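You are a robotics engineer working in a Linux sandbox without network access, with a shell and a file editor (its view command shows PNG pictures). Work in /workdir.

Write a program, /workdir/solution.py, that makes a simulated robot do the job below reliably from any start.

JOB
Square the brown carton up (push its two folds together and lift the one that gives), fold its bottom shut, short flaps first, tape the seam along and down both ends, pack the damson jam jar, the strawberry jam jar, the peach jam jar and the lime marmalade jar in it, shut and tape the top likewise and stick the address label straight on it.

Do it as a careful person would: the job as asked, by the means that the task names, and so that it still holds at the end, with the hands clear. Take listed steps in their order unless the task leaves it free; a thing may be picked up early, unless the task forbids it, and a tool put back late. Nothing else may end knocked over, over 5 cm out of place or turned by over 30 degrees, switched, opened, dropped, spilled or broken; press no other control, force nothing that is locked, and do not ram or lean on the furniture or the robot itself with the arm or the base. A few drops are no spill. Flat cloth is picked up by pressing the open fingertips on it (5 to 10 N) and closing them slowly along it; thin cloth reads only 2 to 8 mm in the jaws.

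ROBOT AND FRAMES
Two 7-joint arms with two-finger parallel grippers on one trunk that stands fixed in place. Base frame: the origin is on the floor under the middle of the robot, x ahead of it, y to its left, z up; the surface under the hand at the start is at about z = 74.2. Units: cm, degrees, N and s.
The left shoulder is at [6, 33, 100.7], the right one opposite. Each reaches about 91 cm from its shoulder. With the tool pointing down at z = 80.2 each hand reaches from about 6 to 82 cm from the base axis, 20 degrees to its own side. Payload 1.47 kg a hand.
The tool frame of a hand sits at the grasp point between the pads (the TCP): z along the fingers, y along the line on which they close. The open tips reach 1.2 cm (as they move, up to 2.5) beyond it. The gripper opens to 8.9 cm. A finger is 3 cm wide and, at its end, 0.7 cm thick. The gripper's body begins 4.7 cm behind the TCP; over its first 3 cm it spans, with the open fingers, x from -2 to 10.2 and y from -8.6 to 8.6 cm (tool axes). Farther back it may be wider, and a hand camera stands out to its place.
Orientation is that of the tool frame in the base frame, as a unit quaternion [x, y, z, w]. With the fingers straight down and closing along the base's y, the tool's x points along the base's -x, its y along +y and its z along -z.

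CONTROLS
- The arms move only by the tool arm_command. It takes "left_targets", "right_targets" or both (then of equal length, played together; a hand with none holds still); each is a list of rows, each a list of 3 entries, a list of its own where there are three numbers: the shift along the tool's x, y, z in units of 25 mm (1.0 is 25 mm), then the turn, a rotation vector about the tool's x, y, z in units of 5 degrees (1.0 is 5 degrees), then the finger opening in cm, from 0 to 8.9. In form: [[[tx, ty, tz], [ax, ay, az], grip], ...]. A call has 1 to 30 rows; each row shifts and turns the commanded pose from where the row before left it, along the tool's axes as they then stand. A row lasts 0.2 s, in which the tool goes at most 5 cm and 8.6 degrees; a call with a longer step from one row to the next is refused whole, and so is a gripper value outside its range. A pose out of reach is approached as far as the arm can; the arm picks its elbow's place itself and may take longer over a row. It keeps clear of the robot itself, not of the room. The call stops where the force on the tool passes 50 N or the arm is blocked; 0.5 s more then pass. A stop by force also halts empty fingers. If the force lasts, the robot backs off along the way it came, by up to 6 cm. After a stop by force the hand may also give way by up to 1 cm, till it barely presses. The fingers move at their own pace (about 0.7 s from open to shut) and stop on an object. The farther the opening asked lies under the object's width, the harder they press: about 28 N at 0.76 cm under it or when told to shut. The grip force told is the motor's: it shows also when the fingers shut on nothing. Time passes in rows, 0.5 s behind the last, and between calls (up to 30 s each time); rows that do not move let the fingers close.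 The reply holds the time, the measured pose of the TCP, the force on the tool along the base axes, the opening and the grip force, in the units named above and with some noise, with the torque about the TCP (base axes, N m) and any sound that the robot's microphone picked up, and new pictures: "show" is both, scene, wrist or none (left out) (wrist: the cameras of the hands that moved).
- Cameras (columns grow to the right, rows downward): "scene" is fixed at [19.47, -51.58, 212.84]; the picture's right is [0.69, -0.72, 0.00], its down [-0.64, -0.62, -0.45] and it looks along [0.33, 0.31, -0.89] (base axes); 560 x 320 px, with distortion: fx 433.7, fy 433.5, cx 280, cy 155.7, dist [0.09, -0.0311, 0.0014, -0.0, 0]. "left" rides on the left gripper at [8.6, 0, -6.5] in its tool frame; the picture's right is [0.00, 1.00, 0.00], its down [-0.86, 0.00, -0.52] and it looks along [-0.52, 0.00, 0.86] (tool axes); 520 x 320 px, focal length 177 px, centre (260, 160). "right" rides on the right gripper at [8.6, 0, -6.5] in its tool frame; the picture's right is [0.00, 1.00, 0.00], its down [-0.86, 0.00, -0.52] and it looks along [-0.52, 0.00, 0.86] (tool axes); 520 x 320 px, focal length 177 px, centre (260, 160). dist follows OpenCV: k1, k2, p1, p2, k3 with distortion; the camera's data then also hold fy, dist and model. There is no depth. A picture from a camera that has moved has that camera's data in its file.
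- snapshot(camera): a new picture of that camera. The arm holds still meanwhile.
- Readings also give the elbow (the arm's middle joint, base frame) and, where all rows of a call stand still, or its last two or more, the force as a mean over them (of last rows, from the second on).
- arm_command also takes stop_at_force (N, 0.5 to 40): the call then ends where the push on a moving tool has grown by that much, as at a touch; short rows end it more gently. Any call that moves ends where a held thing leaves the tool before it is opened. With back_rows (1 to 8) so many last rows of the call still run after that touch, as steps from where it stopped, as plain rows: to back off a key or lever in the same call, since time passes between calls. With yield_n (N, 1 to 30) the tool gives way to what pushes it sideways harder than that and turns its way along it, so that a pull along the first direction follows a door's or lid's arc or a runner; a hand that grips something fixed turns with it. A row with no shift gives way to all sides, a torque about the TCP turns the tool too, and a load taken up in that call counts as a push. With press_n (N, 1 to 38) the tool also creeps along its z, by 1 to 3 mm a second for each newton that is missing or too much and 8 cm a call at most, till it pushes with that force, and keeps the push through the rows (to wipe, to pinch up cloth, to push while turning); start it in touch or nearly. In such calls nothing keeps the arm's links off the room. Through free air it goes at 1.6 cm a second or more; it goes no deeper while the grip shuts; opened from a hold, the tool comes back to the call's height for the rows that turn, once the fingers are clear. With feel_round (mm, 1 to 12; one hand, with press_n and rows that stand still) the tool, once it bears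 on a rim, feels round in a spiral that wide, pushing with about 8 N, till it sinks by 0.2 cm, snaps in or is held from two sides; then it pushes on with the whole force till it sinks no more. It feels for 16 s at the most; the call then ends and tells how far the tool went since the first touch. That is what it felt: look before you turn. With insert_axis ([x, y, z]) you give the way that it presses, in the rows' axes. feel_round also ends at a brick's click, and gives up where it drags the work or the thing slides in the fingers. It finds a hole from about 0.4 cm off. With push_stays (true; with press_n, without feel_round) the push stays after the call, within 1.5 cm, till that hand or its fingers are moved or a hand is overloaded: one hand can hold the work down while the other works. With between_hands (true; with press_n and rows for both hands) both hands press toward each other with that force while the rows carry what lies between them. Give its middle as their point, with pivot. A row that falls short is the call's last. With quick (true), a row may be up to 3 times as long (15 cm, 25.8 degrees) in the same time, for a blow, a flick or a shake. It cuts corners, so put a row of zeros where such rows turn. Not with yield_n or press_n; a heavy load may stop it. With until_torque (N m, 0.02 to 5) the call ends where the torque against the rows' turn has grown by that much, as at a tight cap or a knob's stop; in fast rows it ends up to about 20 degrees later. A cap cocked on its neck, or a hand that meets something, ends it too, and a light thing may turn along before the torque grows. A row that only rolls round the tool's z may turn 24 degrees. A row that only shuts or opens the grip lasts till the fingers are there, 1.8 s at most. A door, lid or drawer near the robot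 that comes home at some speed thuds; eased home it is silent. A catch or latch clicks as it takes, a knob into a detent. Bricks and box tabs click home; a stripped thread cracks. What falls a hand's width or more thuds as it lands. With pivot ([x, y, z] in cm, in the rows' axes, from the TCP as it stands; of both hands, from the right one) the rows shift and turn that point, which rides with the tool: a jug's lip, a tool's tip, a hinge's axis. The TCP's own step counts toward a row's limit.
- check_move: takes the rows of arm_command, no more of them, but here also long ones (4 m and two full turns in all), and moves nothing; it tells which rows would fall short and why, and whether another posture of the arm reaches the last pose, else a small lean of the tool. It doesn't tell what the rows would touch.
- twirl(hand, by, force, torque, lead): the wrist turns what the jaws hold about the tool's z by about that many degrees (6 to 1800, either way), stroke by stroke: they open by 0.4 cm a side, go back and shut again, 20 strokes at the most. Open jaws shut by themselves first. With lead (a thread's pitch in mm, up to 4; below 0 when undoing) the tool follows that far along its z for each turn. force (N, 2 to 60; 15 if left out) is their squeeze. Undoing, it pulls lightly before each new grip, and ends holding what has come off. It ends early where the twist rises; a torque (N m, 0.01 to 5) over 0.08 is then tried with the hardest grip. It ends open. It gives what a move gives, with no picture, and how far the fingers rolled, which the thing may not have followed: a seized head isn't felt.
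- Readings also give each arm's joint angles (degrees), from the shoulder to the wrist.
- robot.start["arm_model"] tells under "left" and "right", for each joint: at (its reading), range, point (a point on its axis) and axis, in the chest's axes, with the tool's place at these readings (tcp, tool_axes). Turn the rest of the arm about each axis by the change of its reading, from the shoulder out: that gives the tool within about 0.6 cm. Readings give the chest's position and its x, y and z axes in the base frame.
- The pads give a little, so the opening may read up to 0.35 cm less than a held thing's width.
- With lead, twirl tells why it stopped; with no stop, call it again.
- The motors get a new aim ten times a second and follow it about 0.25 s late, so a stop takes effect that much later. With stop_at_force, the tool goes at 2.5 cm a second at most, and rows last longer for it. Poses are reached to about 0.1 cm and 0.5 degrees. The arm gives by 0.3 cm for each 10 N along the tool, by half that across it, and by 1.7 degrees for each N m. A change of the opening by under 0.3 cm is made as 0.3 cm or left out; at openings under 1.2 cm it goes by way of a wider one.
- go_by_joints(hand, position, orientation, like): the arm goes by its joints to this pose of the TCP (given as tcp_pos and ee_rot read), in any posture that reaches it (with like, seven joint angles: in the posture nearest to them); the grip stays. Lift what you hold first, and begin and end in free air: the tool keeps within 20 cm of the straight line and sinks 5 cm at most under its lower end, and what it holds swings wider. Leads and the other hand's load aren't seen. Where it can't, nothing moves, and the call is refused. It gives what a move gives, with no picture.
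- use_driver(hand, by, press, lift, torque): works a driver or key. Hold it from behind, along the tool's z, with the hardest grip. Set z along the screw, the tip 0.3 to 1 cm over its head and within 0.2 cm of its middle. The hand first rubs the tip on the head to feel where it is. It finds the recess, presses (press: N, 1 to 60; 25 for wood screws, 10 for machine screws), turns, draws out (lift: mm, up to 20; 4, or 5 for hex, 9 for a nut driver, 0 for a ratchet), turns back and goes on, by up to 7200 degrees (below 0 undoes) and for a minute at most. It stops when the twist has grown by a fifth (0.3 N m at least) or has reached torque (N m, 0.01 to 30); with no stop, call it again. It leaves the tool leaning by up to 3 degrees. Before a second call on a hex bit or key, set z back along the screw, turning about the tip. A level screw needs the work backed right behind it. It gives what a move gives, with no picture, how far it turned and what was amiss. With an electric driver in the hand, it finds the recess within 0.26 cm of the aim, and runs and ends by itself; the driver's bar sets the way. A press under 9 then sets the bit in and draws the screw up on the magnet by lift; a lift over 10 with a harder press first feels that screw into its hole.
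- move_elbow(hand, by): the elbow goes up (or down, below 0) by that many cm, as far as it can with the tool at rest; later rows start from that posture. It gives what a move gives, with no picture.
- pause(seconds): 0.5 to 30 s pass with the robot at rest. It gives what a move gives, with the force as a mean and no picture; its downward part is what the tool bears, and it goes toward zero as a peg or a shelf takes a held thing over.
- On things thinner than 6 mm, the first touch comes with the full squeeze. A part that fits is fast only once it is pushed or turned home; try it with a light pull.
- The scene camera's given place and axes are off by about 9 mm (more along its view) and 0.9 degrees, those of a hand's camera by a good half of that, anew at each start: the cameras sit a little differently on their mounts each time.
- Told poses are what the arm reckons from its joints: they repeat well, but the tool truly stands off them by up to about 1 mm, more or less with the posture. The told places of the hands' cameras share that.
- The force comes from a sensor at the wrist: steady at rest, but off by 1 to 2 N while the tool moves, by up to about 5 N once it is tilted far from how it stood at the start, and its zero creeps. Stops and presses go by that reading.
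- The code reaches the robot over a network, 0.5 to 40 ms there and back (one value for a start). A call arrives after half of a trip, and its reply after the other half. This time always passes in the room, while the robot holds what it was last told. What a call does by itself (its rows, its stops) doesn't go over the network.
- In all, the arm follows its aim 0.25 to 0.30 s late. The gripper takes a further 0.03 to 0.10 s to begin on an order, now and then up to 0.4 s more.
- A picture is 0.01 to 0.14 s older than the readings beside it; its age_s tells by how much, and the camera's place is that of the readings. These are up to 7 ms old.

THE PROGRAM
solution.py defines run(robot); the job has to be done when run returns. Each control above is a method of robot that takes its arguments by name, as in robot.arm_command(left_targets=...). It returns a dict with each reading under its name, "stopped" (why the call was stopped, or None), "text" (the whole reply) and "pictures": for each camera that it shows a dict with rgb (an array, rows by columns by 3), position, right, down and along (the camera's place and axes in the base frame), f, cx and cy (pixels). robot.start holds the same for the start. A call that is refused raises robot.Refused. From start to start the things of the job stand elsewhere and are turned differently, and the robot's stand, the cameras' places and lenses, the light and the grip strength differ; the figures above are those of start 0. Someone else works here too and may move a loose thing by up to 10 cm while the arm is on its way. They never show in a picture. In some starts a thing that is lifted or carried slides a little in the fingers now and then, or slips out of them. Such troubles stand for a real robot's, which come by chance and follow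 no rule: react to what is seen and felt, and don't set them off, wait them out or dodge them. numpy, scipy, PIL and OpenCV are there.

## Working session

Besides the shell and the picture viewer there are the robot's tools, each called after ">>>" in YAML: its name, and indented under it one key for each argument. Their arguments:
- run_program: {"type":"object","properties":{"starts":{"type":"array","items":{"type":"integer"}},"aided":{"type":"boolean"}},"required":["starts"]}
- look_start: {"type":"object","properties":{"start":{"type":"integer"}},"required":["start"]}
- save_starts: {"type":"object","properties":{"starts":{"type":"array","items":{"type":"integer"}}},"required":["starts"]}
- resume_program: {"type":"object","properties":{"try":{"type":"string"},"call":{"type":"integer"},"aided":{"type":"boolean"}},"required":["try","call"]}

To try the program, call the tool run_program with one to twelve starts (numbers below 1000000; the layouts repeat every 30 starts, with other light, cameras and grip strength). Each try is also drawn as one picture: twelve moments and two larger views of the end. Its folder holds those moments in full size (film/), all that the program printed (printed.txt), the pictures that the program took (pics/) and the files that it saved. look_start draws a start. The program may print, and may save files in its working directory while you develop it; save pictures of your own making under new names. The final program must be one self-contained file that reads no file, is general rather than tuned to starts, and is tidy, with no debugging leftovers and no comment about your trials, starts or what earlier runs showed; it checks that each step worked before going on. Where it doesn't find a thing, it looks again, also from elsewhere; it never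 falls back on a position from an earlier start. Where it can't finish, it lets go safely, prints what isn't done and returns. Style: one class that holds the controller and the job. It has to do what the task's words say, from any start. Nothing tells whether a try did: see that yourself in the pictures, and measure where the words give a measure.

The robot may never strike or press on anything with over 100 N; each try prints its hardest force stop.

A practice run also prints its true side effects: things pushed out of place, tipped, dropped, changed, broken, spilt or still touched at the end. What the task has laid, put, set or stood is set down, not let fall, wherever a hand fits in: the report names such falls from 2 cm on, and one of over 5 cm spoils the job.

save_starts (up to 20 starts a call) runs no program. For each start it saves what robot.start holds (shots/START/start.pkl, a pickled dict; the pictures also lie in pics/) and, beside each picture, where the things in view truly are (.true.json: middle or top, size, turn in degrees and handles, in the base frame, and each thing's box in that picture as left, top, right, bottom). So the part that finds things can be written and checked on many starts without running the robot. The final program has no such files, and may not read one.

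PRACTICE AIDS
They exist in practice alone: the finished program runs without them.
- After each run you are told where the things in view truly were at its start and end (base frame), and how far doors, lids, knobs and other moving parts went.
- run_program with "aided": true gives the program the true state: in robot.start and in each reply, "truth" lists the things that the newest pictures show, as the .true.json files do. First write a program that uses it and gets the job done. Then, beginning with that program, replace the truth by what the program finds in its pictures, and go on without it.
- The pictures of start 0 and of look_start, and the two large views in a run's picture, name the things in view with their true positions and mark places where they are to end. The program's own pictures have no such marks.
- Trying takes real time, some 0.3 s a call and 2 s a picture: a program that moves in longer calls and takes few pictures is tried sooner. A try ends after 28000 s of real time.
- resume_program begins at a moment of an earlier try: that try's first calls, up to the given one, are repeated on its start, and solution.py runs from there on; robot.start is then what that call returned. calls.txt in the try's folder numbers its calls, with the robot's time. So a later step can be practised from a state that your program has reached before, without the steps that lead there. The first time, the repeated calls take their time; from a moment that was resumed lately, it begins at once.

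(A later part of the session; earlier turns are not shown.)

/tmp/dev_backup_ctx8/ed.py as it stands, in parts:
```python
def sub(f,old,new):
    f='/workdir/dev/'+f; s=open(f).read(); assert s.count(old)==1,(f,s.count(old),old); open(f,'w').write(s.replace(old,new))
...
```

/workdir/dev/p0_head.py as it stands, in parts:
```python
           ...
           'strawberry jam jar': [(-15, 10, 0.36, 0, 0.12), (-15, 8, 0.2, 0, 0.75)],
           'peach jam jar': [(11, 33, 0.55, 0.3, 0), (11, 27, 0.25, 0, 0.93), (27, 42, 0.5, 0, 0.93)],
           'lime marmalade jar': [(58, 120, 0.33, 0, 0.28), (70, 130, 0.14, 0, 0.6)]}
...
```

```bash
cd /workdir && cat dev/p3_box.py
```

```text
    # ---------------------------------------------------------------- places

    def at(self, s, t, h):
        return self.middle + s * self.u + t * self.v + h * Z

    def set_carton(self, place, u, state):
        self.middle = np.array([place[0], place[1], MAT_TOP + MIDDLE_HEIGHT[state]])
        self.u, self.v, self.stance = u, np.cross(Z, u), state
        self.possible_stances.add(state)

    def room_for(self, pose, touching):
        """How far a hand at this pose stays from the things on the table, but for the one that it is to touch."""
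        def gap(middle, half, yaw=0):
            beyond = abs((points - middle) @ turned(Z, yaw)) - half
            return (np.linalg.norm(np.maximum(beyond, 0), axis=1) + np.minimum(beyond.max(1), 0)).min()

        points = pose[0] + hand_outline(pose[2]) @ pose[1].T
        gaps = {'leaflets': gap(self.mat + [33, 0, 10], [15, 80, 10]),
                'carton': gap(self.at(0, 0, 3.3), [10.4, 7.4 - FLAP * sin(self.leans[1].min()), 8.3], bearing(self.u))}
        if self.gun:
            gaps['tape gun'] = gap(self.gun[0], [15.3, 6.3, 2.9], self.gun[1])
        if self.label:
            gaps['feeder'] = gap(self.label[0] + 2.6 * heading(self.label[1]) - 4 * Z, [5.9, 6, 4.2], self.label[1])
            gaps['label'] = gap(self.label[0] + 0.8 * Z, LABEL_HALF_SIZE + [0.5, 0.5, 1.4], self.label[1])
        for name, place in self.jars.items():
            apart = np.linalg.norm((points - place)[:, :2], axis=1) - JAR_RADIUS
            gaps[name] = np.maximum(apart, points[:, 2] - place[2] - JAR_HEIGHT / 2).min()
        return min(size for name, size in gaps.items() if name != touching)

    def best_on_mat(self, merit):
        return max((self.mat + [x, y, 0] for x in range(-8, 5) for y in range(-5, 8)), key=merit)

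    def turning_place(self):
        """Where both hands have reach and room at the carton's ends all through a turn."""
        def merit(place):
            poses = [item for roll, height in ((ROLL, 8.9), (ROLL + 90, 7.4))
                     for item in self.clamping(place + height * Z, -Y, roll, 12).items()]
            spare = [min(reach_left_over(hand, pose) - 1.5, self.room_for(pose, 'carton'), 2) for hand, pose in poses]
            return min(spare) + 0.1 * sum(spare) - 0.03 * (place[0] - 57) ** 2 - 0.004 * (place[1] - self.mat[1]) ** 2

        return self.best_on_mat(merit)

    def working_place(self):
        """Place and direction of the carton that suit the left hand's hold and the right hand's pass with the gun."""
        def merit(place):
            left, right = (np.linalg.norm((place - SHOULDER[hand])[:2]) for hand in HANDS)
            jars = min((np.linalg.norm((place - jar)[:2]) for jar in self.jars.values()), default=30)
            return -(max(0, left - 77) ** 2 + 2 * (right - 57) ** 2 + 2 * max(0, 25 - jars) ** 2
                     + 0.05 * (place[1] - self.mat[1]) ** 2 + 30 * (place[0] < self.mat[0] - 7))

        place = self.best_on_mat(merit)
        return place, heading(bearing(place - SHOULDER['right']) - 54.5)

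    # ---------------------------------------------------------------- squaring up and turning

    def lay_out(self):
        """Slide the flat carton, under two fingertips, to where both hands can get at its folds."""
        goal = np.array([np.clip(57, self.mat[0] - 7, self.mat[0] - 1), self.mat[1] - 3.7, self.middle[2]])
        for _ in range(4):
            if np.linalg.norm(self.middle - goal) < 1.3 and abs(bearing(self.v)) < 3:
                return
            touch = by_tips(self.at(0, 0, 0), leaning(X, 0, self.v), 7)
            self.move(right=[moved(touch, 12 * Z), moved(touch, 2 * Z)])
            self.move(right=moved(touch, -Z), stop_at_force=4)
            self.move(right=(np.r_[goal[:2], self.pose('right')[0][2]], DOWN), step=1, turn=3, press_n=6)
            self.shift('right', 6 * Z)
            self.mark('dragged')
            self.set_carton(goal, -Y, 'flat')
            self.find_carton()
        self.need(np.linalg.norm(self.middle - goal) < 3, 'the flat carton would not slide into place')

    def square_up(self):
        """Push the folds together, lift the right one, and fold the walls over till they stay square."""
        u, v = self.u, self.v

        back = np.interp(np.linalg.norm((self.middle - SHOULDER['left'])[:2]), [76, 90], [0, 25])

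        def left_axes(tilt):
            return turned(u, back * np.interp(tilt, [8, 40], [1, 0.6])) @ leaning(-u, tilt, v)

        def squeeze(force, rows, lift=0.0):
            self.move(left=(None,), right=(self.pose('right')[0] + lift * Z,), rows=rows, press_n=force,
                      between_hands=True)
            return np.linalg.norm(self.tips('left') - self.tips('right'))

        start = {hand: by_tips(self.at(-SIDE[hand] * (FLAT_HALF_LENGTH + 1.7), 0, 0.9), axes)
                 for hand, axes in (('left', left_axes(8)), ('right', leaning(-u, 3, v)))}
        self.move(**{hand: [moved(pose, 14 * Z), pose] for hand, pose in start.items()})
        for hand in HANDS:
            self.shift(hand, -3 * Z, stop_at_force=3)
            self.shift(hand, 0.1 * Z)
        self.mark('floor')
        squeeze(12, 8)
        flat = squeeze(12, 4, lift=1)
        self.mark('flat')
        squeeze(22, 5)
        for force, lift in ((22, 3), (28, 0), (33, 0), (38, 0), (38, 1)):
            gave = squeeze(force, 8, lift) < flat - 0.3
            self.mark('lifted')
            if gave:
                break
        self.need(gave, 'no fold of the carton gave')
        self.possible_stances.add('lying')
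        squeeze(7, 8)
        self.mark('eased')
        stop = self.tips('left')
        hinge = stop + (2 * HALF_LENGTH + 0.9) * u
        hinge[2] = MAT_TOP + CARD
        first = np.degrees(np.arcsin((self.tips('right')[2] + 0.75 - hinge[2]) / (2 * HALF_WIDTH)))

        def slide(angle):
            return u * np.interp(angle, [25, 70], [0, 7])

        def on_fold(angle, off=0.0):
            axes = leaning(u, np.interp(angle, [20, 60, 85, 135], [-3, 10, 5, -30]), v)
            fold = hinge + slide(angle) + (2 * HALF_WIDTH + off) * (cos(angle) * u + sin(angle) * Z)
            return by_tips(fold + 0.95 * axes[:, 1] + np.interp(angle, [20, 50], [0.75, 1.4]) * axes[:, 2], axes)

        angles = np.linspace(first, 86, 13)[1:]
        self.move(left=[by_tips(stop + slide(a), left_axes(np.interp(a, [35, 85], [8, 40]))) for a in angles],
                  right=[on_fold(a) for a in angles])
        self.mark('arc')
        self.move(left=[(self.pose('left')[0] - 3 * u + 14 * Z,), (self.pose('left')[0] - 14 * u + 24 * Z,)])
        self.move(right=[on_fold(a) for a in np.linspace(90, 131, 11)], on=True)
        self.mark('over')
        self.call('pause', seconds=8)
        way = [on_fold(*step) for step in ((126, 0.6), (122, 1), (118, 1.4), (114, 1.8), (110, 2.4), (106, 3.2))]
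        self.move(right=way + [moved(way[-1], 3 * u + 10 * Z)], on=True)
        self.mark('released')
        self.set_carton(hinge + slide(90) - (HALF_LENGTH + 1.5) * u, u, 'lying')
        self.find_carton()
        self.need(self.stance == 'lying', 'the carton sprang back flat')

    @staticmethod
    def clamping(point, u, roll, gap):
        """Both hands' shut fingers on the carton's ends, `gap` from a point between them and rolled about u."""
        v = np.cross(Z, u)
        out, poses = cos(roll) * Z + sin(roll) * v, {}
        for hand in HANDS:
            axes = tool_axes(SIDE[hand] * cos(40) * u - sin(40) * out, cos(roll) * v - sin(roll) * Z)
            pad = 0.7 * axes[:, 1] * np.sign(axes[:, 1] @ out)
            poses[hand] = by_tips(point - SIDE[hand] * gap * u - pad, axes)
        return poses

    def turn_carton(self, hold, state, carry):
        """Take the carton between the hands and turn it a quarter, its near side going up.

        `hold` is the (t, h) of the points on its ends, and `carry` how high they are carried.
        """
        def both(poses, **options):
            return self.move(**{hand: [pose[hand] for pose in poses] for hand in HANDS}, **options)

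        clamp, point, u, half = self.clamping, self.at(0, *hold), self.u, HALF_LENGTH + CARD
        for hand, pose in clamp(point + 28 * Z, u, ROLL, half + 8).items():
            self.go(hand, pose, ELBOW_WIDE[hand])
        both([clamp(point + 9 * Z, u, ROLL, half + 3)])
        self.need(both([clamp(point, u, ROLL, half + 2)], stop_at_force=10), 'a hand came down on the carton')
        both([clamp(point, u, ROLL, half + 0.3)], step=0.6)
        self.move(left=(None,), right=(None,), rows=8, press_n=10, between_hands=True)
        self.mark('clamped')
        slack = [self.pose(hand)[0] - pose[0] for hand, pose in clamp(point, u, ROLL, half).items()]
        point, half = point + (slack[0] + slack[1]) / 2, half + (slack[1] - slack[0]) @ u / 2
        self.set_carton(self.turning_place(), -Y, state)
        end = self.at(0, hold[1], -hold[0])
        way = [clamp(np.r_[(point + (end - point) * f)[:2], MAT_TOP + carry], unit(u + (self.u - u) * f), 90 * f + ROLL, half)
               for f in np.linspace(0, 1, 13)]
        both(way, step=2, press_n=10, between_hands=True)
        self.mark('turned')
        self.need(np.linalg.norm(self.tips('left') - self.tips('right')) > 2 * half - 2, 'the carton slipped out of the hands')
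        both([clamp(end + 0.3 * Z, self.u, ROLL + 90, half)], step=2, press_n=10, between_hands=True)
        both([clamp(end - 0.4 * Z, self.u, ROLL + 90, half)], step=0.3)
        self.mark('down')
        both([clamp(end, self.u, ROLL + 90, half + 1.6)], step=0.8)
        both([clamp(end + 16 * Z - 5 * X, self.u, 0, half + 4)])
        for hand in HANDS:
            self.rest(hand)

    def swivel(self):
        """Drag the open carton by its near long flap to the working place."""
        place, u = self.working_place()
        start, first = self.middle, self.u
        if np.linalg.norm((place - start)[:2]) < 2.5 and first @ u > cos(4):
            return

        def on_flap(f, back, opening):
            along, lean = unit(first + (u - first) * f), self.free_flaps()[1]
            across = np.cross(Z, along)
            flap = cos(lean) * Z + sin(lean) * across
            hinge = np.r_[(start + (place - start) * f)[:2], start[2] + LONG_HINGE] - (HALF_WIDTH + CARD / 2) * across
            return by_tips(hinge + (3 + back) * flap, tool_axes(-flap, along))[:2] + (opening,)

        self.move(right=[on_flap(0, 9, 4), on_flap(0, 0, 4)])
        self.need(0.2 < self.grip('right', 0) < 0.7, 'the right hand missed the near flap')
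        self.mark('pinched')
        self.move(right=[on_flap(f, 0, 0) for f in np.linspace(0, 1, 9)], step=1.5, turn=5)
        self.grip('right', 4)
        self.move(right=on_flap(1, 9, 4))
        self.set_carton(place, u, self.stance)
        self.find_carton()

    def swivel_shut(self):
        """Drag the shut carton to the turning place, each hand pressing on one end of its lid."""
        start, first, place = self.middle, self.u, self.turning_place()
        if np.linalg.norm((place - start)[:2]) < 3 and -first[1] > cos(8):
            return

        def on_lid(hand, f, height):
            u = unit(first + (-Y - first) * f)
            middle = np.r_[(start + (place - start) * f)[:2], start[2]]
            v = np.cross(Z, u)
            axes = leaning(-u, 40, v) if hand == 'left' else leaning(-v, 25, v)
            return by_tips(middle - SIDE[hand] * 7 * u + (LID + height) * Z, axes)

        self.move(**{hand: [on_lid(hand, 0, 12), on_lid(hand, 0, 1.6)] for hand in HANDS}, hold=2)
        height = {}
        for hand in HANDS:
            self.need(self.bear(hand, -6 * Z, self.force(hand)), 'a hand missed the lid of the carton')
            height[hand] = self.aim[hand][0][2] - on_lid(hand, 0, 0)[0][2]
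        self.mark('on lid')
        self.move(**{hand: [on_lid(hand, f, height[hand]) for f in np.linspace(0, 1, 9)] for hand in HANDS},
                  step=1.2, turn=4, on=True)
        self.mark('swivelled')
        self.move(**{hand: on_lid(hand, 1, 10) for hand in HANDS})
        self.rest('left')
        self.set_carton(place, -Y, self.stance)
        self.find_carton()

    # ---------------------------------------------------------------- flaps

    def free_flaps(self):
        return self.leans[self.free_end(self.stance)]

    @staticmethod
    def against_flap(hinge, out, axes, angle, radius):
        """Shut fingers on a flap that stands `angle` from upright, to fold it away from the side `out`."""
        along, face = cos(angle) * Z - sin(angle) * out, cos(angle) * out + sin(angle) * Z
        flat = np.degrees(np.arctan2(-axes[2, 2], -axes[:, 2] @ out))
        radius = min(5.6, radius + 1.5 * (1 - cos(angle - flat)) * np.sign(flat - angle))
        return by_tips(hinge + radius * along + face * (CARD + 1.5 * abs(face @ axes[:, 0]) + 0.7 * abs(face @ axes[:, 1])),
                       axes)

    def pinching_flap(self, angle, opening, back=0.0, s=-7, slant=60):
        """The left hand on the far long flap, which leans in by an angle; the fingers slant toward its right end."""
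        along, face = cos(angle) * Z - sin(angle) * self.v, cos(angle) * self.v + sin(angle) * Z
        axes = tool_axes(sin(slant) * self.u - cos(slant) * along, along)
        tips = self.at(s, HALF_WIDTH, LONG_HINGE) + CARD / 2 * face + 4.9 * along
        return by_tips(tips - back * axes[:, 2], axes)[:2] + (opening,)

    def pinch_far_flap(self, pose):
        self.move(left=pose, step=2)
        self.need(0.2 < self.grip('left', 0) < 0.7, 'the left hand missed the far flap')
        self.mark('pinched')

    def fold_short_flaps(self, over):
        """Fold both short flaps in at once, and so far that they stay low when let go."""
        u = self.u
        back = np.interp(np.linalg.norm((self.middle - SHOULDER['right'])[:2]), [55, 61, 66], [5, 16, 24])
        axes = {'left': leaning(-u, 40, u), 'right': leaning(-self.v, back, u)}

        def way(hand, angles):
            hinge = self.at(-SIDE[hand] * HALF_LENGTH, 5 * sin(back) * (hand == 'right'), SHORT_HINGE)
            return [self.against_flap(hinge, -SIDE[hand] * u, axes[hand], angle, 4.6) for angle in angles]

        self.move(**{hand: [moved(way(hand, [-18])[0], 5.5 * Z)] + way(hand, [-18]) for hand in HANDS})
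        self.mark('short ready')
        self.move(**{hand: way(hand, np.linspace(0, over, 9)) for hand in HANDS}, step=1.2)
        self.mark('short over')
        self.call('pause', seconds=20)
        self.move(**{hand: way(hand, over - np.arange(15, 61, 15)) for hand in HANDS}, step=1.5, on=True)
        self.move(left=(self.pose('left')[0] + 10 * Z - 10 * u + 8 * self.v,), right=(self.pose('right')[0] + 10 * Z,))
        self.free_flaps()[0] = 55
        self.mark('short released')

    def fold_long_flaps(self):
        """Fold the long flaps over the short ones; the right hand ends holding the near one down."""
        u, v, (near, far) = self.u, self.v, -self.free_flaps()[1:]

        def on_short_flaps(height, opening):
            return by_tips(self.at(0, -2.4, LONG_HINGE + height), leaning(u, 0, -v), opening)

        def on_near_flap(s, angle):
            return self.against_flap(self.at(s, -HALF_WIDTH, LONG_HINGE), -v, leaning(-v, 25, -v), angle, 4.9)

        ready = self.pinching_flap(-far, 4, back=7)
        self.go('left', moved(ready, 12 * Z), WRIST_STRAIGHT['pinching'])
        self.move(left=[moved(ready, 5 * Z), ready], right=[on_short_flaps(10, 8.9), on_short_flaps(4.5, 8.9)])
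        self.move(right=[on_short_flaps(3, 8.9), on_short_flaps(1.5, 8.2), on_short_flaps(-0.4, 7.6)], step=1)
        self.mark('shorts held')
        self.pinch_far_flap(self.pinching_flap(-far, 4))
        if not self.move(left=[self.pinching_flap(angle, 0) for angle in np.linspace(-far, 56, 9)[1:]], turn=5, stop_at_force=13):
            self.move(left=self.pinching_flap(-far, 0), turn=5)
            self.need(False, 'the far flap would not fold')
        self.mark('far flap')
        self.move(right=on_short_flaps(2, 7.6), step=1)
        ready = on_near_flap(-2, -20 - near)
        self.move(right=[on_short_flaps(10, 7.6), moved(ready, 9 * Z - 2.5 * v), moved(ready, -2.5 * v), ready])
        self.mark('near ready')
        self.move(right=[on_near_flap(-2, angle) for angle in np.arange(75, -near - 1, -15)[::-1]], step=1.2)
        self.mark('near flap')
        self.move(right=[on_near_flap(-2, angle) for angle in (60, 45, 25)]
                  + [on_near_flap(4.5, angle) for angle in (25, 45, 60, 75, 90, 96)], step=1.5, on=True)
        self.mark('near held')
        self.move(left=[self.pinching_flap(angle, 0) for angle in (48, 40, 30)], turn=5, on=True)
        self.grip('left', 2.5)
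        self.move(left=self.pinching_flap(30, 2.5, back=6), step=2)

    def hold_flaps_down(self):
        """Press both half shut long flaps flat with the left hand's two fingers, and keep them so."""
        def on_long_flaps(angle):
            axes = leaning(-self.u, 50, Z)
            t, h = HALF_WIDTH - 5.2 * sin(angle) + CARD * cos(angle), LONG_HINGE + 5.2 * cos(angle) + CARD * sin(angle)
            return by_tips(self.at(-6, 0, h) + 1.5 * axes[:, 0], axes, min(8.9, 2 * t))

        if np.linalg.norm(self.tips('left') - self.middle) > 30:
            self.go('left', moved(on_long_flaps(20), 12 * Z), WRIST_STRAIGHT['pressing'])
        self.move(left=[moved(on_long_flaps(20), 4 * Z), on_long_flaps(20)])
        free = self.force('left')
        self.mark('over')
        self.move(left=[on_long_flaps(angle) for angle in (30, 45, 60, 75, 90, 93)], step=0.6, hold=2)
        self.free_flaps()[:] = 90
        self.mark('hold')
        if self.tips('right')[2] < self.middle[2] + LID + 5:
            self.shift('right', 12 * Z - 10 * self.v)
        self.need(self.bear('left', -18 * Z, free), 'the left hand missed the long flaps')
        self.mark('shut')
        self.need(self.tips('left')[2] - self.middle[2] < LID + (1.05 if self.packed else 1.4), 'the long flaps do not lie flat')

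    def splay_long_flaps(self):
        """Bend both long flaps outward at once, to make room for the gripper."""
        def on_near_flap(angle):
            hinge = self.at(0, -HALF_WIDTH - CARD, LONG_HINGE)
            return self.against_flap(hinge, self.v, leaning(-self.v, 8, -self.v), angle, 4.9)

        def on_far_flap(angle, opening, back=0.0):
            return self.pinching_flap(-0.9 * angle, opening, back, s=-4, slant=40)

        def bend(angles, **options):
            self.move(left=[on_far_flap(angle, 0) for angle in angles], right=[on_near_flap(angle) for angle in angles],
                      step=1.3, turn=5, **options)

        self.move(left=[on_far_flap(0, 4, 12), on_far_flap(0, 4, 5)],
                  right=[moved(on_near_flap(-14), 6 * Z), on_near_flap(-14)])
        self.pinch_far_flap(on_far_flap(0, 4))
        bend(np.linspace(0, 70, 7))
        self.mark('splayed')
        self.call('pause', seconds=6)
        bend((55, 40, 25), on=True)
        self.leans[1, 1:] = -33, -28
        self.grip('left', 3)
        self.move(left=[on_far_flap(25, 3, 5), on_far_flap(25, 3, 14)],
                  right=[on_near_flap(5), moved(on_near_flap(5), 10 * Z)])
        self.rest('left')
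```

```bash
cd /workdir && cat dev/p4_tape.py dev/p5_jars.py
```

```text
    # ---------------------------------------------------------------- taping

    def holding_gun(self, s, h, tilt):
        """The right hand's pose with the roller at s along the seam, h above the lid, and the handle tilted ahead."""
        axes = tool_axes(self.v, sin(tilt) * self.u - cos(tilt) * Z) @ self.gun_axes.T
        return self.at(s, 0, LID + h) - axes @ self.roller, axes, 0.0

    def on_gun(self, lift, opening):
        middle, yaw = self.gun
        return middle + turned(Z, yaw) @ GUN_GRIP + lift * Z, turned(Z, yaw) @ DOWN @ turned(Y, GUN_LEAN), opening

    def over_gun(self):
        """The gun hanging nose down above its place."""
        return self.on_gun(22, 0)[0] - 2 * X, leaning(-X, 10, X), 0.0

    def take_gun(self):
        self.go('right', self.over_gun(), ELBOW_FOR_TAPING)
        for _ in range(4):
            self.move(right=self.on_gun(8, 6.5))
            before, self.gun = self.gun, self.fit_gun(self.view('right')) or self.gun
            if np.linalg.norm(self.gun[0] - before[0]) < 1.5:
                break
        self.move(right=self.on_gun(4.5, 6.5))
        self.need(self.move(right=self.on_gun(0, 6.5), stop_at_force=12), 'the fingers came down on the tape gun')
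        self.mark('at gun')
        self.need(1.7 < self.grip('right', 0) < 2.8, 'the fingers missed the handle of the tape gun')
        self.held, self.gun_home = ('right', 'tape gun'), self.gun_home or self.gun
        self.move(right=[self.on_gun(5, 0), self.over_gun()])
        self.mark('gun level')

    def gun_aside(self):
        return self.holding_gun(ROLLER_AT_WALL + 8, 12, 35)

    def bring_gun(self):
        """Get the gun, well held, to the carton's right end."""
        if self.held:
            self.put_gun_down()
        self.find_carton(beside_left=True)
        self.rest('right')
        self.find_gun()
        self.take_gun()
        self.need(self.find_gun_in_hand(), 'the tape gun hangs askew in the fingers')
        self.move(right=[self.gun_aside(), self.holding_gun(ROLLER_AT_WALL + 3, 4, 3)], turn=6)
        self.need(self.find_gun_in_hand(), 'the tape gun hangs askew in the fingers')

    def put_gun_down(self):
        self.gun = self.gun_home
        self.move(right=self.over_gun(), turn=6)
        self.move(right=[self.on_gun(7, 0), self.on_gun(2.5, 0)])
        self.held = None
        self.move(right=self.on_gun(0, 0), step=0.7, hold=2)
        self.mark('gun down')
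        self.grip('right', 6.5)
        self.move(right=[self.on_gun(7, 6.5), self.over_gun()[:2]])
        self.rest('right')

    def put_gun_back(self):
        """Lay the gun where it was taken from, and see that it lies there."""
        while self.gun_home:
            if self.held:
                self.put_gun_down()
            self.find_gun()
            if np.linalg.norm(self.gun[0] - self.gun_home[0]) < 2 and cos(self.gun[1] - self.gun_home[1]) > cos(12):
                self.gun_home = None
            else:
                self.take_gun()

    def roller_place(self):
        position, axes = self.pose('right')
        place = position + axes @ self.roller - self.at(0, 0, LID)
        return np.array([place @ self.u, place[2]])

    def roll_to(self, place, tilt, side, force, free):
        """Roll the gun to a place (s, h), pressed on card that faces at the angle `side` from u.

        Gives the card's push on the roller, along u and upward.
        """
        face = cos(side) * self.u + sin(side) * Z
        pose = self.holding_gun(*place, tilt)
        across = np.cross(self.v, pose[1] @ self.roller)
        give = ARM_GIVE * face + WRIST_GIVE * across * (across @ face)
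        self.move(right=moved(pose, -force * give), step=0.5, turn=3, hold=1, on=True, must=False)
        push = self.force('right') - free
        self.mark('roll %.1f %.1f %d %d' % (*place, tilt, side) + ' f=%.1f,%.1f' % (push @ self.u, push[2]))
        return np.array([push @ self.u, push[2]])

    def roll_along(self, side, stations, force, free):
        """Roll over a flat face of the carton through stations (s or h, tilt). Tells whether the roller bears on it."""
        face = np.array([cos(side), sin(side)])
        for station, tilt in stations:
            for _ in range(4):
                place = np.where(abs(face) > 0.5, self.roller_place(), station)
                push = self.roll_to(place, tilt, side, force, free) @ face
                bears = push > 0.45 * force or (push > 0.2 * force and (place - self.roller_place()) @ face < 0.1)
                if bears:
                    break
        return bears

    def roll_round(self, corner, first, tilts, free):
        """Roll round the edge where the roller's ways along two faces meet, from the face at the angle `first`.

        The push is light and the way widens when it grows, or the roller would lodge in the step under the lid.
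        """
        centre, radius = corner - EDGE_RADIUS * np.sign(corner), EDGE_RADIUS
        for side, tilt in zip(np.linspace(first, first + 90, 6), np.linspace(*tilts, 6)):
            for _ in range(5):
                push = np.linalg.norm(self.roll_to(centre + radius * heading(side)[:2], tilt, side, 3, free))
                if push < 6:
                    break
                radius += 0.2

    def anchoring(self):
        """The left fingertips on the lid beside the gun's way, as near the carton's middle as they reach."""
        axes = tool_axes(0.73 * self.u - 0.46 * self.v - 0.5 * Z, self.v + 0.55 * Z)
        poses = [by_tips(self.at(s, 5.8, LID + 0.9), axes) for s in range(0, -7, -1)]
        return next((pose for pose in poses if reach_left_over('left', pose) > 7), poses[-1])

    def tape_seam(self):
        """Roll the tape up the right end, along the seam and down the left end, and cut it there.

        Once the tape sticks, the gun is tied to the carton, so the pass goes on to the cut whatever happens.
        """
        u, v, gun, wall = self.u, self.v, self.holding_gun, ROLLER_AT_WALL
        self.move(right=[gun(wall + 2, -6, 3), gun(wall + 1.3, -6, 3)], step=2, hold=2)
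        free = self.force('right')
        self.need(self.roll_along(0, [(-6, 3)] * 2, 6, free), 'the roller does not bear on the carton')
        self.roll_along(0, [(h, 3) for h in (-4.5, -3, -1.5)], 6, free)
        middle = self.roller_place()[0] - wall
        self.roll_round(np.array([middle + wall, ROLLER_RADIUS + 0.2]), 0, (3, 18), free)
        self.roll_along(90, [(s, 18) for s in (9.3, 8, 6.3, 4.4, 2.5)], 9, free)
        self.mark('half way')
        anchor = self.anchoring()
        self.move(left=[(self.pose('left')[0] + 2.5 * Z - 1.5 * u,), moved(anchor, 3 * Z - 5 * u), moved(anchor, 1.2 * Z)],
                  step=3, hold=2, on=True, must=False)
        self.bear('left', -22 * Z, self.force('left'), travel=3)
        self.mark('anchored')
        self.roll_along(90, [(middle + s, 24 - 2.8 * s) for s in (0, -2, -4, -6, -7.5, -8.8)], 8, free)
        self.roll_round(np.array([middle - wall, self.roller_place()[1]]), 90, (48, 54), free)
        self.roll_along(180, [(h, 54) for h in (-0.9, -2.4, -3.9, -5.4)], 6, free)
        self.mark('down near wall')
        self.sounds = ''
        for tilt in (54, 48, 44, 41, 38, 35):
            if 'snap' not in self.sounds:
                self.roll_along(180, [(-6.8, tilt)], 5, free)
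        self.mark('tilted')
        self.move(right=gun(middle - wall - 3, -6.8, 42), step=1, hold=2, on=True, must=False)
        self.mark('off wall')
        self.move(right=[gun(-wall - 3, 4, 42), gun(-wall, 12, 42)], step=2, must=False)
        self.mark('cut')
        self.move(left=[moved(anchor, 4 * Z - 2 * u), moved(anchor, 10 * Z - 9 * u + 8 * v)], on=True, must=False)
        self.rest('left')
        self.go('right', self.gun_aside(), WRIST_ROLLED)

    def is_taped(self):
        """Look whether tape lies along the whole seam and down both ends."""
        if not self.shows_tape(self.find_carton(), [(s, LID) for s in range(-9, 10, 3)]):
            return False
        for hand, offset, down in (('right', 12 * self.u + 14 * Z - 6 * self.v, -self.v), ('left', 10 * Z - 16 * self.u, -self.u)):
            view = self.look(hand, self.at(-SIDE[hand] * HALF_LENGTH, 0, 3), offset, down)
            self.rest(hand)
            if not self.shows_tape(view, [(-SIDE[hand] * (HALF_LENGTH + CARD), LID - depth) for depth in (1, 2, 3)]):
                return False
        return True


    # ---------------------------------------------------------------- jars

    def jar_grasp(self, hand, name, place, tilts):
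        """The roomiest pose in reach from which a hand grips a jar by its top: (merit, pose); or None."""
        found, ahead = [], bearing(place - SHOULDER[hand])
        for tilt, turn in itertools.product(tilts, range(-90, 91, 15)):
            pose = place + (JAR_GRIP_HEIGHT - JAR_HEIGHT / 2) * Z, leaning(-heading(ahead + turn), tilt, heading(ahead + turn)), 7.2
            if min(reach_left_over(hand, pose), reach_left_over(hand, moved(pose, 12 * Z))) > 2.5:
                room = self.room_for(pose, name)
                if room > -0.8:
                    found.append((min(room, 2.5) - abs(turn) / 100 - tilt / 60, pose))
        return max(found, key=lambda one: one[0], default=None)

    def find_jars(self, names):
        """Look over the jars' side of the table, from one place after another, till these jars' places are known."""
        for hand, ahead, left, back in (('left', -6, 34, 8), ('left', 4, 40, 16), ('right', -6, 14, 8), ('left', -8, 26, 20),
                                        ('right', -4, -22, 8)):
            if set(names) - set(self.jars):
                self.note_jars(self.look(hand, self.mat + [ahead, left, 0], [-back, 0, 38]))
                self.rest(hand)
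        for name in names:
            self.need(name in self.jars, f'the {name} is not to be seen standing on the table')

    def sight_jar(self, hand, name):
        """Look where a jar is now, from where the hand is or else from nearby. Gives how far it is from where it was."""
        before = self.jars.pop(name)
        self.note_jars(self.view(hand))
        for offset in ([-15, 0, 26], [-8, 10, 33], [-8, -10, 33]):
            if name not in self.jars:
                self.rise(hand, 97)
                self.note_jars(self.look(hand, before, offset))
        self.need(name in self.jars, f'the {name} is not where it was')
        return self.jars[name] - before

    def take_jar(self, hand, name, tilts):
        """Grip a jar and lift it over the others. Tells whether it was within the hand's reach."""
        for _ in range(5):
            grasp = self.jar_grasp(hand, name, self.jars[name], tilts)
            if grasp is None:
                return False
            pose, fingers = grasp[1], grasp[1][1][:, 2]
            self.rise(hand, 99)
            self.move(**{hand: [self.raised(hand, moved(pose, -10 * fingers), 99), moved(pose, -10 * fingers)]})
            off = self.sight_jar(hand, name)
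            if np.linalg.norm(off) < 1.5:
                break
        pose, place = moved(pose, off), self.jars.pop(name)
        self.move(**{hand: [moved(pose, -10 * fingers), moved(pose, -4.5 * fingers)]})
        self.need(self.move(**{hand: pose}, stop_at_force=6), f'the fingers came down on the {name}')
        self.need(3.5 < self.grip(hand, 0) < 5.5, f'the fingers missed the {name}')
        self.mark('jar gripped')
        self.held = hand, name
        self.lifted.add(name)
        if self.label and all(abs((place - self.label[0]) @ turned(Z, self.label[1]))[:2] < LABEL_HALF_SIZE[:2] + JAR_RADIUS):
            self.shift(hand, 0.3 * Z - 3.5 * heading(self.label[1]), step=1)
        self.shift(hand, 9.5 * Z, step=3)
        return True

    def set_jar_down(self, hand, pose, way_in):
        """Lower the jar along a direction till it stands, let it go, and draw the hand out the same way."""
        landed = not self.move(**{hand: (pose[0] + 1.5 * way_in, pose[1])}, stop_at_force=4)
        self.mark('jar down')
        self.need(landed and self.pose(hand)[0][2] < pose[0][2] + 2.2, 'a jar did not get down to its place')
        self.held = None
        self.grip(hand, self.opening(hand) + 1.2)
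        self.shift(hand, -9 * way_in, step=2)

    def hand_on(self, name, tilt):
        """Let the left hand stand its jar where the right one reaches it."""
        found, held_at = [], np.degrees(np.arccos(min(1, -self.aim['left'][1][2, 2])))
        for x, y in itertools.product(range(-12, 4, 3), range(13, 42, 3)):
            place = self.mat + [x, y, JAR_HEIGHT / 2]
            if all(np.linalg.norm(place - there) > 7.5 for there in self.jars.values()):
                put = self.jar_grasp('left', name, place, [held_at])
                take = put and self.jar_grasp('right', name, place, [tilt])
                if take:
                    found.append((min(put[0], take[0]) + 0.02 * x - 2 * (abs(y - MAT_HALF_SIZE[1]) < 2.6), put[1], place))
        self.need(found, f'there is no free place for the {name} that both hands reach')
        _, pose, place = max(found, key=lambda one: one[0])
        self.move(left=(pose[0] + 9.5 * Z, pose[1]), step=3.5, turn=6)
        self.shift('left', -5 * Z)
        self.set_jar_down('left', pose, -Z)
        self.jars[name] = place
        self.rest('left')

    def pack_jar(self, name):
        """Stand a jar at a free place in the carton. The hand leans inward so that its links pass the short flap."""
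        def room(slot):
            return min([6] + [np.linalg.norm(slot[:2] - other) for other in self.packed.values()])

        if name in self.packed:
            return
        s, t, tilt = max(np.array(JAR_SLOTS), key=room)
        if not self.held:
            self.find_jars([name])
            if not self.take_jar('right', name, [tilt]):
                self.rest('right')
                self.take_jar('left', name, (0, 20, 35, 48))
        if self.carries('left'):
            self.hand_on(name, tilt)
            self.take_jar('right', name, [tilt])
        self.jars.pop(name, None)
        self.need(self.held, f'the {name} is out of reach')
        lean = turned(self.v, -12 * np.sign(s))
        pose = self.at(s, t, JAR_GRIP_HEIGHT + 0.2 - SHORT_HINGE), lean @ leaning(-self.v, tilt, self.v)
        way_in = -lean @ Z
        self.move(right=[self.raised('right', self.pose('right'), 99), (pose[0] - 19 * way_in, pose[1])], step=3.5, turn=6)
        self.mark('over carton')
        self.set_jar_down('right', pose, way_in)
        self.shift('right', 10 * Z)
        self.look_into_carton()
        self.need(name in self.packed, f'the {name} is not to be seen in the carton')
```

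```bash
cd /workdir && cat dev/p6_label.py dev/p7_run.py dev/x1.py dev/truth.py dev/b.sh dev/r.sh dev/t.sh
```

```text
    # ---------------------------------------------------------------- the label

    @staticmethod
    def holding_label(tips, along, pitch, opening=0.0):
        """The left hand with one fingertip over the other, pointing along the label and pitched down."""
        return by_tips(tips, tool_axes(cos(pitch) * along - sin(pitch) * Z, np.cross(along, Z)))[:2] + (opening,)

    def find_label(self):
        place = self.label[0] if self.label else self.mat + [10, 31, 7]
        for offset in ([-6, 0, 22], [-6, 0, 22], [-10, 0, 38], [-10, 15, 38]):
            found = self.fit_label(self.look('left', place, offset), LABEL_HEIGHT)
            if found and np.linalg.norm(found[0] - place) < 4:
                self.label = found
                return
            place = found[0] if found else place
        self.need(False, 'the address label is not to be seen on its feeder')

    def on_feeder(self, back, up, opening):
        along = heading(self.label[1])
        return self.holding_label(self.label[0] + (LABEL_GRIP - LABEL_HALF_SIZE[0] - back) * along + up * Z, along, 20, opening)

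    def take_label(self):
        """Pinch the end of the label that stands out from the feeder, and peel it off."""
        self.rest('left')
        self.find_label()
        self.move(left=[self.on_feeder(7, 10, 3), self.on_feeder(3, 0.6, 3)])
        self.need(self.move(left=self.on_feeder(0, 0.5, 3), stop_at_force=5), 'the fingers ran into the label feeder')
        self.grip('left', 0)
        self.mark('label gripped')
        self.move(left=[self.on_feeder(back, up, 0) for back, up in ((-0.1, 1.2), (0, 2), (0.3, 3.5), (1, 5))], step=0.5)
        self.move(left=self.on_feeder(4, 14, 0), step=2)
        self.label_in_hand = True

    def find_label_in_hand(self):
        """Find the carton, and how far the label has slid in the left fingers: ahead, to the left, and round."""
        fingers, camera = self.pose('left')[1][:, 2], self.pose('left')[1][:, 0]
        along = turned(camera, -LABEL_DROOP) @ fingers
        plane = np.column_stack([along, -camera, np.cross(camera, along)])
        stripe = self.tips('left') + (LABEL_STRIPE - LABEL_GRIP) * along
        view = self.find_carton(beside_left=True)
        for offset in (12 * self.u + 16 * Z, 16 * self.u - 4 * self.v + 12 * Z, None):
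            for slide in self.stripes({**view, 'place': (view['place'] - stripe) @ plane, 'axes': plane.T @ view['axes']}, 0):
                self.mark('label in hand', slide)
                if np.linalg.norm(slide[:2]) < 3:
                    return slide * (abs(slide) > [1, 1, 3])
            if offset is not None:
                view = self.look('right', stripe, offset, -self.v)
        self.label_in_hand = False
        self.need(False, 'the label is not in the fingers')

    def dabbing(self, s, t, height):
        back = np.interp(np.linalg.norm((self.middle - SHOULDER['right'])[:2]), [60, 68], [0, 20])
        return by_tips(self.at(s, t, LID + height), leaning(-self.v, back, self.v))

    def dab(self, places):
        """Press the right fingertips on the lid at one place (s, t) after another, and keep them on the last.

        Stroking would drag the carton over the mat.
        """
        self.move(right=[self.dabbing(*places[0], 3), self.dabbing(*places[0], 0.3)], hold=2)
        free = self.force('right')
        self.need(self.bear('right', -8 * Z, free), 'the right hand missed the lid')
        depth = (self.aim['right'][0] - self.dabbing(*places[0], 0)[0])[2]
        self.move(right=[self.dabbing(*place, depth + lift) for one, other in zip(places, places[1:])
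                         for place, lift in ((one, 1.1), (other, 1.1), (other, 0), (other, 0))], rows=2, on=True)
        self.mark('dabbed')
        self.need((self.force('right') - free)[2] > 3, 'the right hand missed the lid')

    def lay_label(self):
        """Lay the label on the lid from its far end on, and let it go while the right hand holds it down."""
        self.move(left=self.holding_label(self.at(-16, 0, LID + 12), self.u, 48), step=3.5)
        ahead, left, turn = self.find_label_in_hand()
        along = turned(Z, -turn) @ self.u
        stripe = self.at(LABEL_STRIPE - LABEL_HALF_SIZE[0], 0, LID)
        free_length = 2 * LABEL_HALF_SIZE[0] - LABEL_GRIP + ahead
        far_end = stripe - left * np.cross(Z, along) + (2 * LABEL_HALF_SIZE[0] - LABEL_STRIPE + 0.2) * along

        def laying(angle):
            return self.holding_label(far_end + (free_length - 0.15) * (sin(angle) * Z - cos(angle) * along), along, 48)

        self.move(right=self.dabbing(9, -3, 12))
        self.move(left=[moved(laying(59), 3.5 * Z), moved(laying(59), Z)], step=2.5)
        self.move(left=[laying(angle) for angle in (59, 48, 36, 24, 14, 8)], step=0.6)
        self.mark('laid')
        self.dab([(s, 0) for s in (4.9, 3.7, 2.5, 1.3)])
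        self.grip('left', 1.5)
        self.label_in_hand, self.label_laid = False, True
        self.shift('left', 0.8 * Z - 3 * along, step=0.4)
        self.shift('left', 10 * Z - 6 * along)
        self.mark('let go')
        self.shift('right', 3 * Z, on=True)
        self.rest('left')

    def stick_label(self):
        if not self.label_laid:
            if not self.label_in_hand:
                self.take_label()
            self.lay_label()
        lane = np.linspace(5, -5, 9)
        self.dab([(s, 0) for s in lane[3:]] + [(s, 3) for s in lane[::-1]] + [(s, -3) for s in lane])
        self.shift('right', 10 * Z)
        self.grip('right', 8.9)
        found = self.fit_label(self.find_carton(), self.middle[2] + LID)
        self.need(found, 'the label is not to be seen on the carton')
        self.mark('label on lid', np.array([self.u, self.v]) @ (found[0] - self.middle), (found[1] - bearing(self.u) + 90) % 180 - 90)
        self.need(abs(heading(found[1]) @ self.v) < sin(8), 'the label sits askew')

    # ---------------------------------------------------------------- the job

    def square_carton(self):
        self.find_carton()
        if self.stance == 'flat':
            self.lay_out()
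            self.square_up()

    def stand_on_flaps(self):
        if self.stance == 'lying':
            self.turn_carton((0, 1.4), 'on flaps', 15.8)
            self.find_carton()
        self.need(self.stance == 'on flaps', 'the carton did not stay on its flaps')

    def shut_and_tape(self):
        """Fold the upper flaps, the short ones first, and tape their seam."""
        if self.free_flaps().min() > 70 and self.is_taped():
            return
        if self.free_flaps()[1] < 15:
            self.swivel()
        if self.free_flaps()[0] < 30:
            self.fold_short_flaps(106 if self.packed else 118)
            self.find_carton(any_flaps=True)
            self.need(self.free_flaps()[0] > 30, 'the short flaps sprang back')
        if self.free_flaps()[1:].min() < 30:
            self.fold_long_flaps()
        self.hold_flaps_down()
        self.attempt(self.bring_gun, hands=['right'])
        self.tape_seam()
        self.attempt(self.put_gun_back, hands=['right'])
        self.need(self.is_taped(), 'the tape does not lie along the seam and down both ends')

    def look_without_gun(self):
        self.put_gun_back()
        self.find_carton(any_flaps=True)

    def turn_over(self):
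        if self.stance == 'on flaps':
            self.find_carton()
            self.swivel_shut()
            self.turn_carton((0, 0), 'lying', 15)
            self.find_carton()
        if self.stance == 'lying':
            self.turn_carton((-2.5, 1.5), 'upright', 14)
            self.find_carton()
        self.need(self.stance == 'upright', 'the carton did not turn over')

    def open_wide(self):
        self.swivel()
        self.splay_long_flaps()
        self.look_into_carton()

    def withdraw(self, hands):
        """Take hands up and away; one that carries nothing opens and goes to its resting place."""
        for hand in hands:
            carries = self.carries(hand) or (hand == 'left' and self.label_in_hand)
            if not carries and self.aim[hand][2] == 0 and 0.2 < self.opening(hand) < 6:
                self.grip(hand, self.opening(hand) + 2)
            self.rise(hand, 102)
            if not carries:
                self.grip(hand, 8.9)
                self.rest(hand)

    def attempt(self, step, look_again=None, hands=HANDS, tries=5):
        """Do a step; after trouble, draw back, look how things stand and try again."""
        for done in range(tries):
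            try:
                if done:
                    self.withdraw(hands)
                    if look_again:
                        look_again()
                return step()
            except Trouble as trouble:
                self.mark('TROUBLE ' + str(trouble))
                if done == tries - 1:
                    raise

    def steps(self):
        """The steps of the job: what each is called, how it is done, and how things are looked at before another try."""
        return [('looking the table over', self.survey, None), ('finding the jars', lambda: self.find_jars(JARS), None),
                ('squaring the carton up', self.square_carton, None),
                ('standing it bottom up', self.stand_on_flaps, self.find_carton),
                ('shutting and taping its bottom', self.shut_and_tape, self.look_without_gun),
                ('turning it over', self.turn_over, self.find_carton), ('opening it wide', self.open_wide, self.find_carton),
                *((f'packing the {name}', functools.partial(self.pack_jar, name), self.look_into_carton) for name in JARS),
                ('shutting and taping its top', self.shut_and_tape, self.look_without_gun),
                ('sticking the label on', self.stick_label, self.find_carton)]

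    def do_job(self):
        steps = self.steps()
        try:
            while steps:
                self.attempt(*steps[0][1:])
                self.mark('DONE ' + steps[0][0])
                steps.pop(0)
        except Trouble as trouble:
            print(f'Stopped because {trouble}. Not done: {", ".join(step[0] for step in steps)}.')
        self.withdraw(HANDS)
def run(robot):
    b=Dev(robot); b.peek=('released','down','short released','shut','cut','swivelled','splayed','jar down','laid','let go')
    b.do_job(); b.state()
import builtins, pickle
REFUSED_FREE=0
np.set_printoptions(precision=2,suppress=True,linewidth=200)
def log(*a):
    with open('log.txt','a') as f: builtins.print(*a,file=f)
def r1(v): return '['+','.join('%.1f'%x for x in v)+']'
class Dev(CartonPacker):
    ncall=0; verbose=True; shots=0
    def call(s,name,**kw):
        with open('states.pkl','ab') as f: pickle.dump((s.ncall,{k:v for k,v in s.__dict__.items() if k not in('robot','reading','overview','peek','heard')}),f)
        s.ncall+=1; before={h:(s.reading[h+'_joint angles'],s.aim[h]) for h in HANDS}; r=s.logged(name,kw)
        with open('calls.pkl','ab') as f: pickle.dump(dict(n=s.ncall,name=name,kw=kw,before=before,after={k:v for k,v in r.items() if k not in('pictures','truth')}),f)
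        if (r['stopped'] and 'as was asked' not in r['stopped']) or 'out of reach' in r['text']:
            log('  !!',s.ncall,(r['stopped'] or '')[:110],[l[:210] for l in r['text'].split('\n') if 'out of reach' in l],[[int(x) for x in s.reading[h+'_joint angles']] for h in HANDS])
            if s.strict and ('passed its limit' in (r['stopped'] or '') or 'blocked' in (r['stopped'] or '')): s.need(False,'hard stop')
        snd=[l for l in r['text'].split('\n') if 'ound' in l or 'heard' in l or 'microphone' in l]
        s.heard=s.heard+[l.replace('heard: ','') for l in snd]
        return r
    def logged(s,name,kw):
        try: return super().call(name,**kw)
        except Refusal as e: s.ncall-=REFUSED_FREE; log('  !!',s.ncall,name,e); raise
    def T(s):
        T=s.reading.get('truth',[]); T=T['things'] if isinstance(T,dict) else T
        return {t['name'].replace('brown carton ',''):t for t in T}
    def mark(s,tag,*values):
        if values: return log(s.ncall,tag,*[np.round(v,2) if v is not None and not isinstance(v,str) else v for v in values])
        B=np.array([s.u,s.v,Z]); out=[s.ncall,tag]
        if tag.startswith('roll'):
            p,R=s.pose('right'); a,A,_=s.aim['right']; o=s.at(0,0,LID)
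            return log(*out,'at',r1((B@(p+R@s.roller-o))[::2]),'aim',r1((B@(a+A@s.roller-o))[::2]),'F'+r1(B@s.force('right')),'LF'+r1(B@s.force('left')),*s.noises())
        for h in HANDS:
            out+=[h[0].upper()+r1(B@(s.tips(h)-s.middle)),'F'+r1(B@s.force(h)),'w%.1f'%s.opening(h),str([int(x) for x in s.reading[h+'_joint angles']]).replace(' ','')]
        if s.held==('right','tape gun') and s.roller is not None and s.opening('right')>1.5 and s.aim['right'][2]==0:
            p,R=s.pose('right'); out+=['roller'+r1(B@(p+R@s.roller-s.at(0,0,LID)))]
        if tag in('flat','lifted'): out+=['span %.2f'%np.linalg.norm(s.tips('left')-s.tips('right'))]
        log(*out,*s.noises())
        if s.verbose and tag in s.peek: s.state()
    heard=[]
    def noises(s): h,s.heard=s.heard,[]; return h
    peek=(); strict=True
    def state(s,cam='scene'):
        s.call('snapshot',camera=cam); T=s.T(); B=np.array([s.u,s.v,Z])
        nm=lambda n:''.join(w[:2] if w in('back','bottom') else w[0] for w in n.split() if w!='flap')
        log('     ',' '.join(f"{nm(n)}={t['now']}" for n,t in T.items() if 'now' in t),'|',*[nm(n)+r1(B@(np.array(t['centre'])-s.middle)) for n,t in T.items() if n.endswith(('wall','carton')) or ' jar' in n and np.linalg.norm(np.array(t['centre'])-s.middle)<12],T.get('inside',{}).get('yaw'))
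    def view(s,hand,picture=None):
        v=super().view(hand,picture)
        pickle.dump(dict(view={**v,'rgb':(v['rgb']*255).astype(np.uint8),'hsv':None},white=s.white[hand],truth=s.T(),hand=hand,pose=s.pose(hand),box=(s.middle,s.u,s.stance,s.leans),gun=s.gun,mat=s.mat),open('k%03d_%s.pkl'%(s.ncall,hand),'wb')); return v
    def fit_carton(s,view,stance,any_flaps):
        r=super().fit_carton(view,stance,any_flaps)
        if any_flaps: s.call('snapshot',camera='scene'); log('      flaps',' '.join(f"{n}={t['now']}" for n,t in s.T().items() if 'now' in t and 'flap' in n))
        T=s.T()
        if r[0]>GOOD_FIT and 'left wall' in T and 'right wall' in T and s.stance!='flat':
            l,q=np.array(T['left wall']['centre']),np.array(T['right wall']['centre']); log('      true',r1((l+q)/2),'%.1f'%((bearing(q-l)+180)%180-180),'wall',T['left wall'].get('now'))
        return r

def resumed(robot):
    import base64; b=Dev(robot); b.__dict__.update(pickle.loads(base64.b64decode(STATE))); return b
def guarded(b,job):
    try: job()
    except Trouble as e: log('GAVE UP',repr(e))
    b.state()
#!/bin/bash
cd /workdir; cat dev/p[0-9]_*.py dev/truth.py "$@" > solution.py; python3 -m py_compile solution.py
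#!/bin/bash
# r.sh try call xN.py : build for resume_program with the packer's state after that call
cd /workdir; python3 - "$1" "$2" > /tmp/state.py <<'P'
import pickle,sys,base64
f=open(f'/workdir/runs/{sys.argv[1]}/states.pkl','rb')
while True:
    n,d=pickle.load(f)
    if n==int(sys.argv[2]): break
print('STATE=%r'%base64.b64encode(pickle.dumps(d)))
P
dev/b.sh /tmp/state.py $3
#!/bin/bash
# troubles and milestones of the last n runs
cd /workdir; date; for R in $(ls -d runs/* | tail -${1:-1}); do echo "== $R $(grep -c DONE $R/log.txt) steps; $(tail -1 $R/calls.txt | cut -d' ' -f1-3)"; grep -E "TROUBLE|!!|label on lid" $R/log.txt | grep -v "row 1'\]" | sed -E 's/ L\[.*//; s/; the commanded pose is now the measured one//; s/out of reach, approached as far as the arm can//' | awk '{k=$0; gsub(/[-0-9.]+/,"",k); if (k!=p) print; else n++; p=k} END{if(n)print "  (+" n " alike)"}' | cut -c1-${2:-200} | head -${3:-12}; tail -1 $R/printed.txt | cut -c1-100; done
```

```bash
cd /workdir && cat dev/ed.py && python3 - <<'E'
exec(open('dev/ed.py').read())
sub('p0_head.py',"[(11, 33, 0.55, 0.3, 0), (11, 27, 0.25, 0, 0.93), (27, 42, 0.5, 0, 0.93)]","[(11, 27, 0.25, 0, 0.4), (27, 32.5, 0.5, 0, 0.4), (32.5, 42, 0.5, 0, 0.93)]")
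E
(timeout 500 python3 dev/lidbench.py '06[0-8]*' | tail -30) ; cat dev/lidbench.py
```

```text
def sub(f,old,new):
    f='/workdir/dev/'+f; s=open(f).read(); assert s.count(old)==1,(f,s.count(old),old); open(f,'w').write(s.replace(old,new))
def between(f,first,last,new):
    """replace from the text `first` up to (not including) the text `last` (None: end)"""
    f='/workdir/dev/'+f; s=open(f).read(); a=s.index(first); b=len(s) if last is None else s.index(last,a+1); open(f,'w').write(s[:a]+new+s[b:])
damson jam jar 83 18 0 
  weakest [(0.72, 0.2, '067_start39/k333'), (0.72, 0.2, '067_start39/k347'), (0.73, 0.1, '066_start64/k338')] worst err [(0.73, 0.3, '068_start46/k368'), (0.74, 0.3, '068_start53/k335')] 
  strongest false [(0.0, '068_start53/k291'), (0.0, '068_start52/k298'), (0.0, '068_start51/k288')] 
  unknown in the middle []
strawberry jam jar 60 41 0 
  weakest [(0.84, 0.1, '066_start68/k310'), (0.84, 0.2, '068_start53/k349'), (0.85, 0.0, '067_start40/k361')] worst err [(0.87, 0.5, '068_start46/k333'), (0.86, 0.4, '068_start48/k379')] 
  strongest false [(0.1, '067_start46/k459'), (0.08, '067_start40/k297'), (0.08, '066_start63/k287')] 
  unknown in the middle []
peach jam jar 38 63 0 
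  weakest [(0.81, 0.2, '067_start39/k347'), (0.81, 0.6, '068_start48/k367'), (0.82, 0.1, '068_start46/k368')] worst err [(0.81, 0.6, '068_start48/k367'), (0.83, 0.5, '068_start48/k379')] 
  strongest false [(0.66, '068_start48/k306'), (0.65, '068_start48/k320'), (0.62, '066_start63/k287')] 
  unknown in the middle []
lime marmalade jar 16 85 0 
  weakest [(0.66, 0.3, '068_start48/k401'), (0.66, 0.5, '067_start41/k374'), (0.67, 0.2, '068_start48/k408')] worst err [(0.66, 0.5, '067_start41/k374'), (0.69, 0.5, '068_start51/k389')] 
  strongest false [(0.0, '068_start53/k349'), (0.0, '068_start53/k335'), (0.0, '068_start53/k317')] 
  unknown in the middle []
exec(open('/workdir/dev/cardbench.py').read().split("if __name__")[0])
class Rec(Off):
    def mark(s,tag,*a): s.last=a
rows={n:[] for n in JARS}
for f,a,stance,v in cases(sys.argv[1]):
    if stance!='upright' or a<0.88: continue
    view,d=kload(f)
    if d['box'][3][1,0]>20 or d['box'][3][1,1]>-10: continue
    o=Rec(d); o.possible_stances=set(); o.set_carton(v,heading(v[2]),stance)
    for n in JARS:
        T=d['truth'].get(n); inside=None
        if T is not None:
            st=np.array([o.u,o.v])@(T['centre']-o.middle); inside=st if (abs(st)<[10,7]).all() and T['centre'][2]<79 else False
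        o.jar_in_carton(view,n); p,c=o.last
        rows[n].append((c,inside,p,f[14:-10]))
for n,R in rows.items():
    pos=sorted([(round(float(c),2),round(float(np.linalg.norm(p-i)),1),f) for c,i,p,f in R if i is not None and i is not False]); neg=sorted([(round(float(c),2),f) for c,i,p,f in R if i is False])[::-1]; unk=sorted([(round(float(c),2),f) for c,i,p,f in R if i is None])
    print(n,len(pos),len(neg),len(unk),'\n  weakest',pos[:3],'worst err',sorted(pos,key=lambda x:-x[1])[:2],'\n  strongest false',neg[:3],'\n  unknown in the middle',[u for u in unk if 0.2<u[0]<0.55][:6])
```

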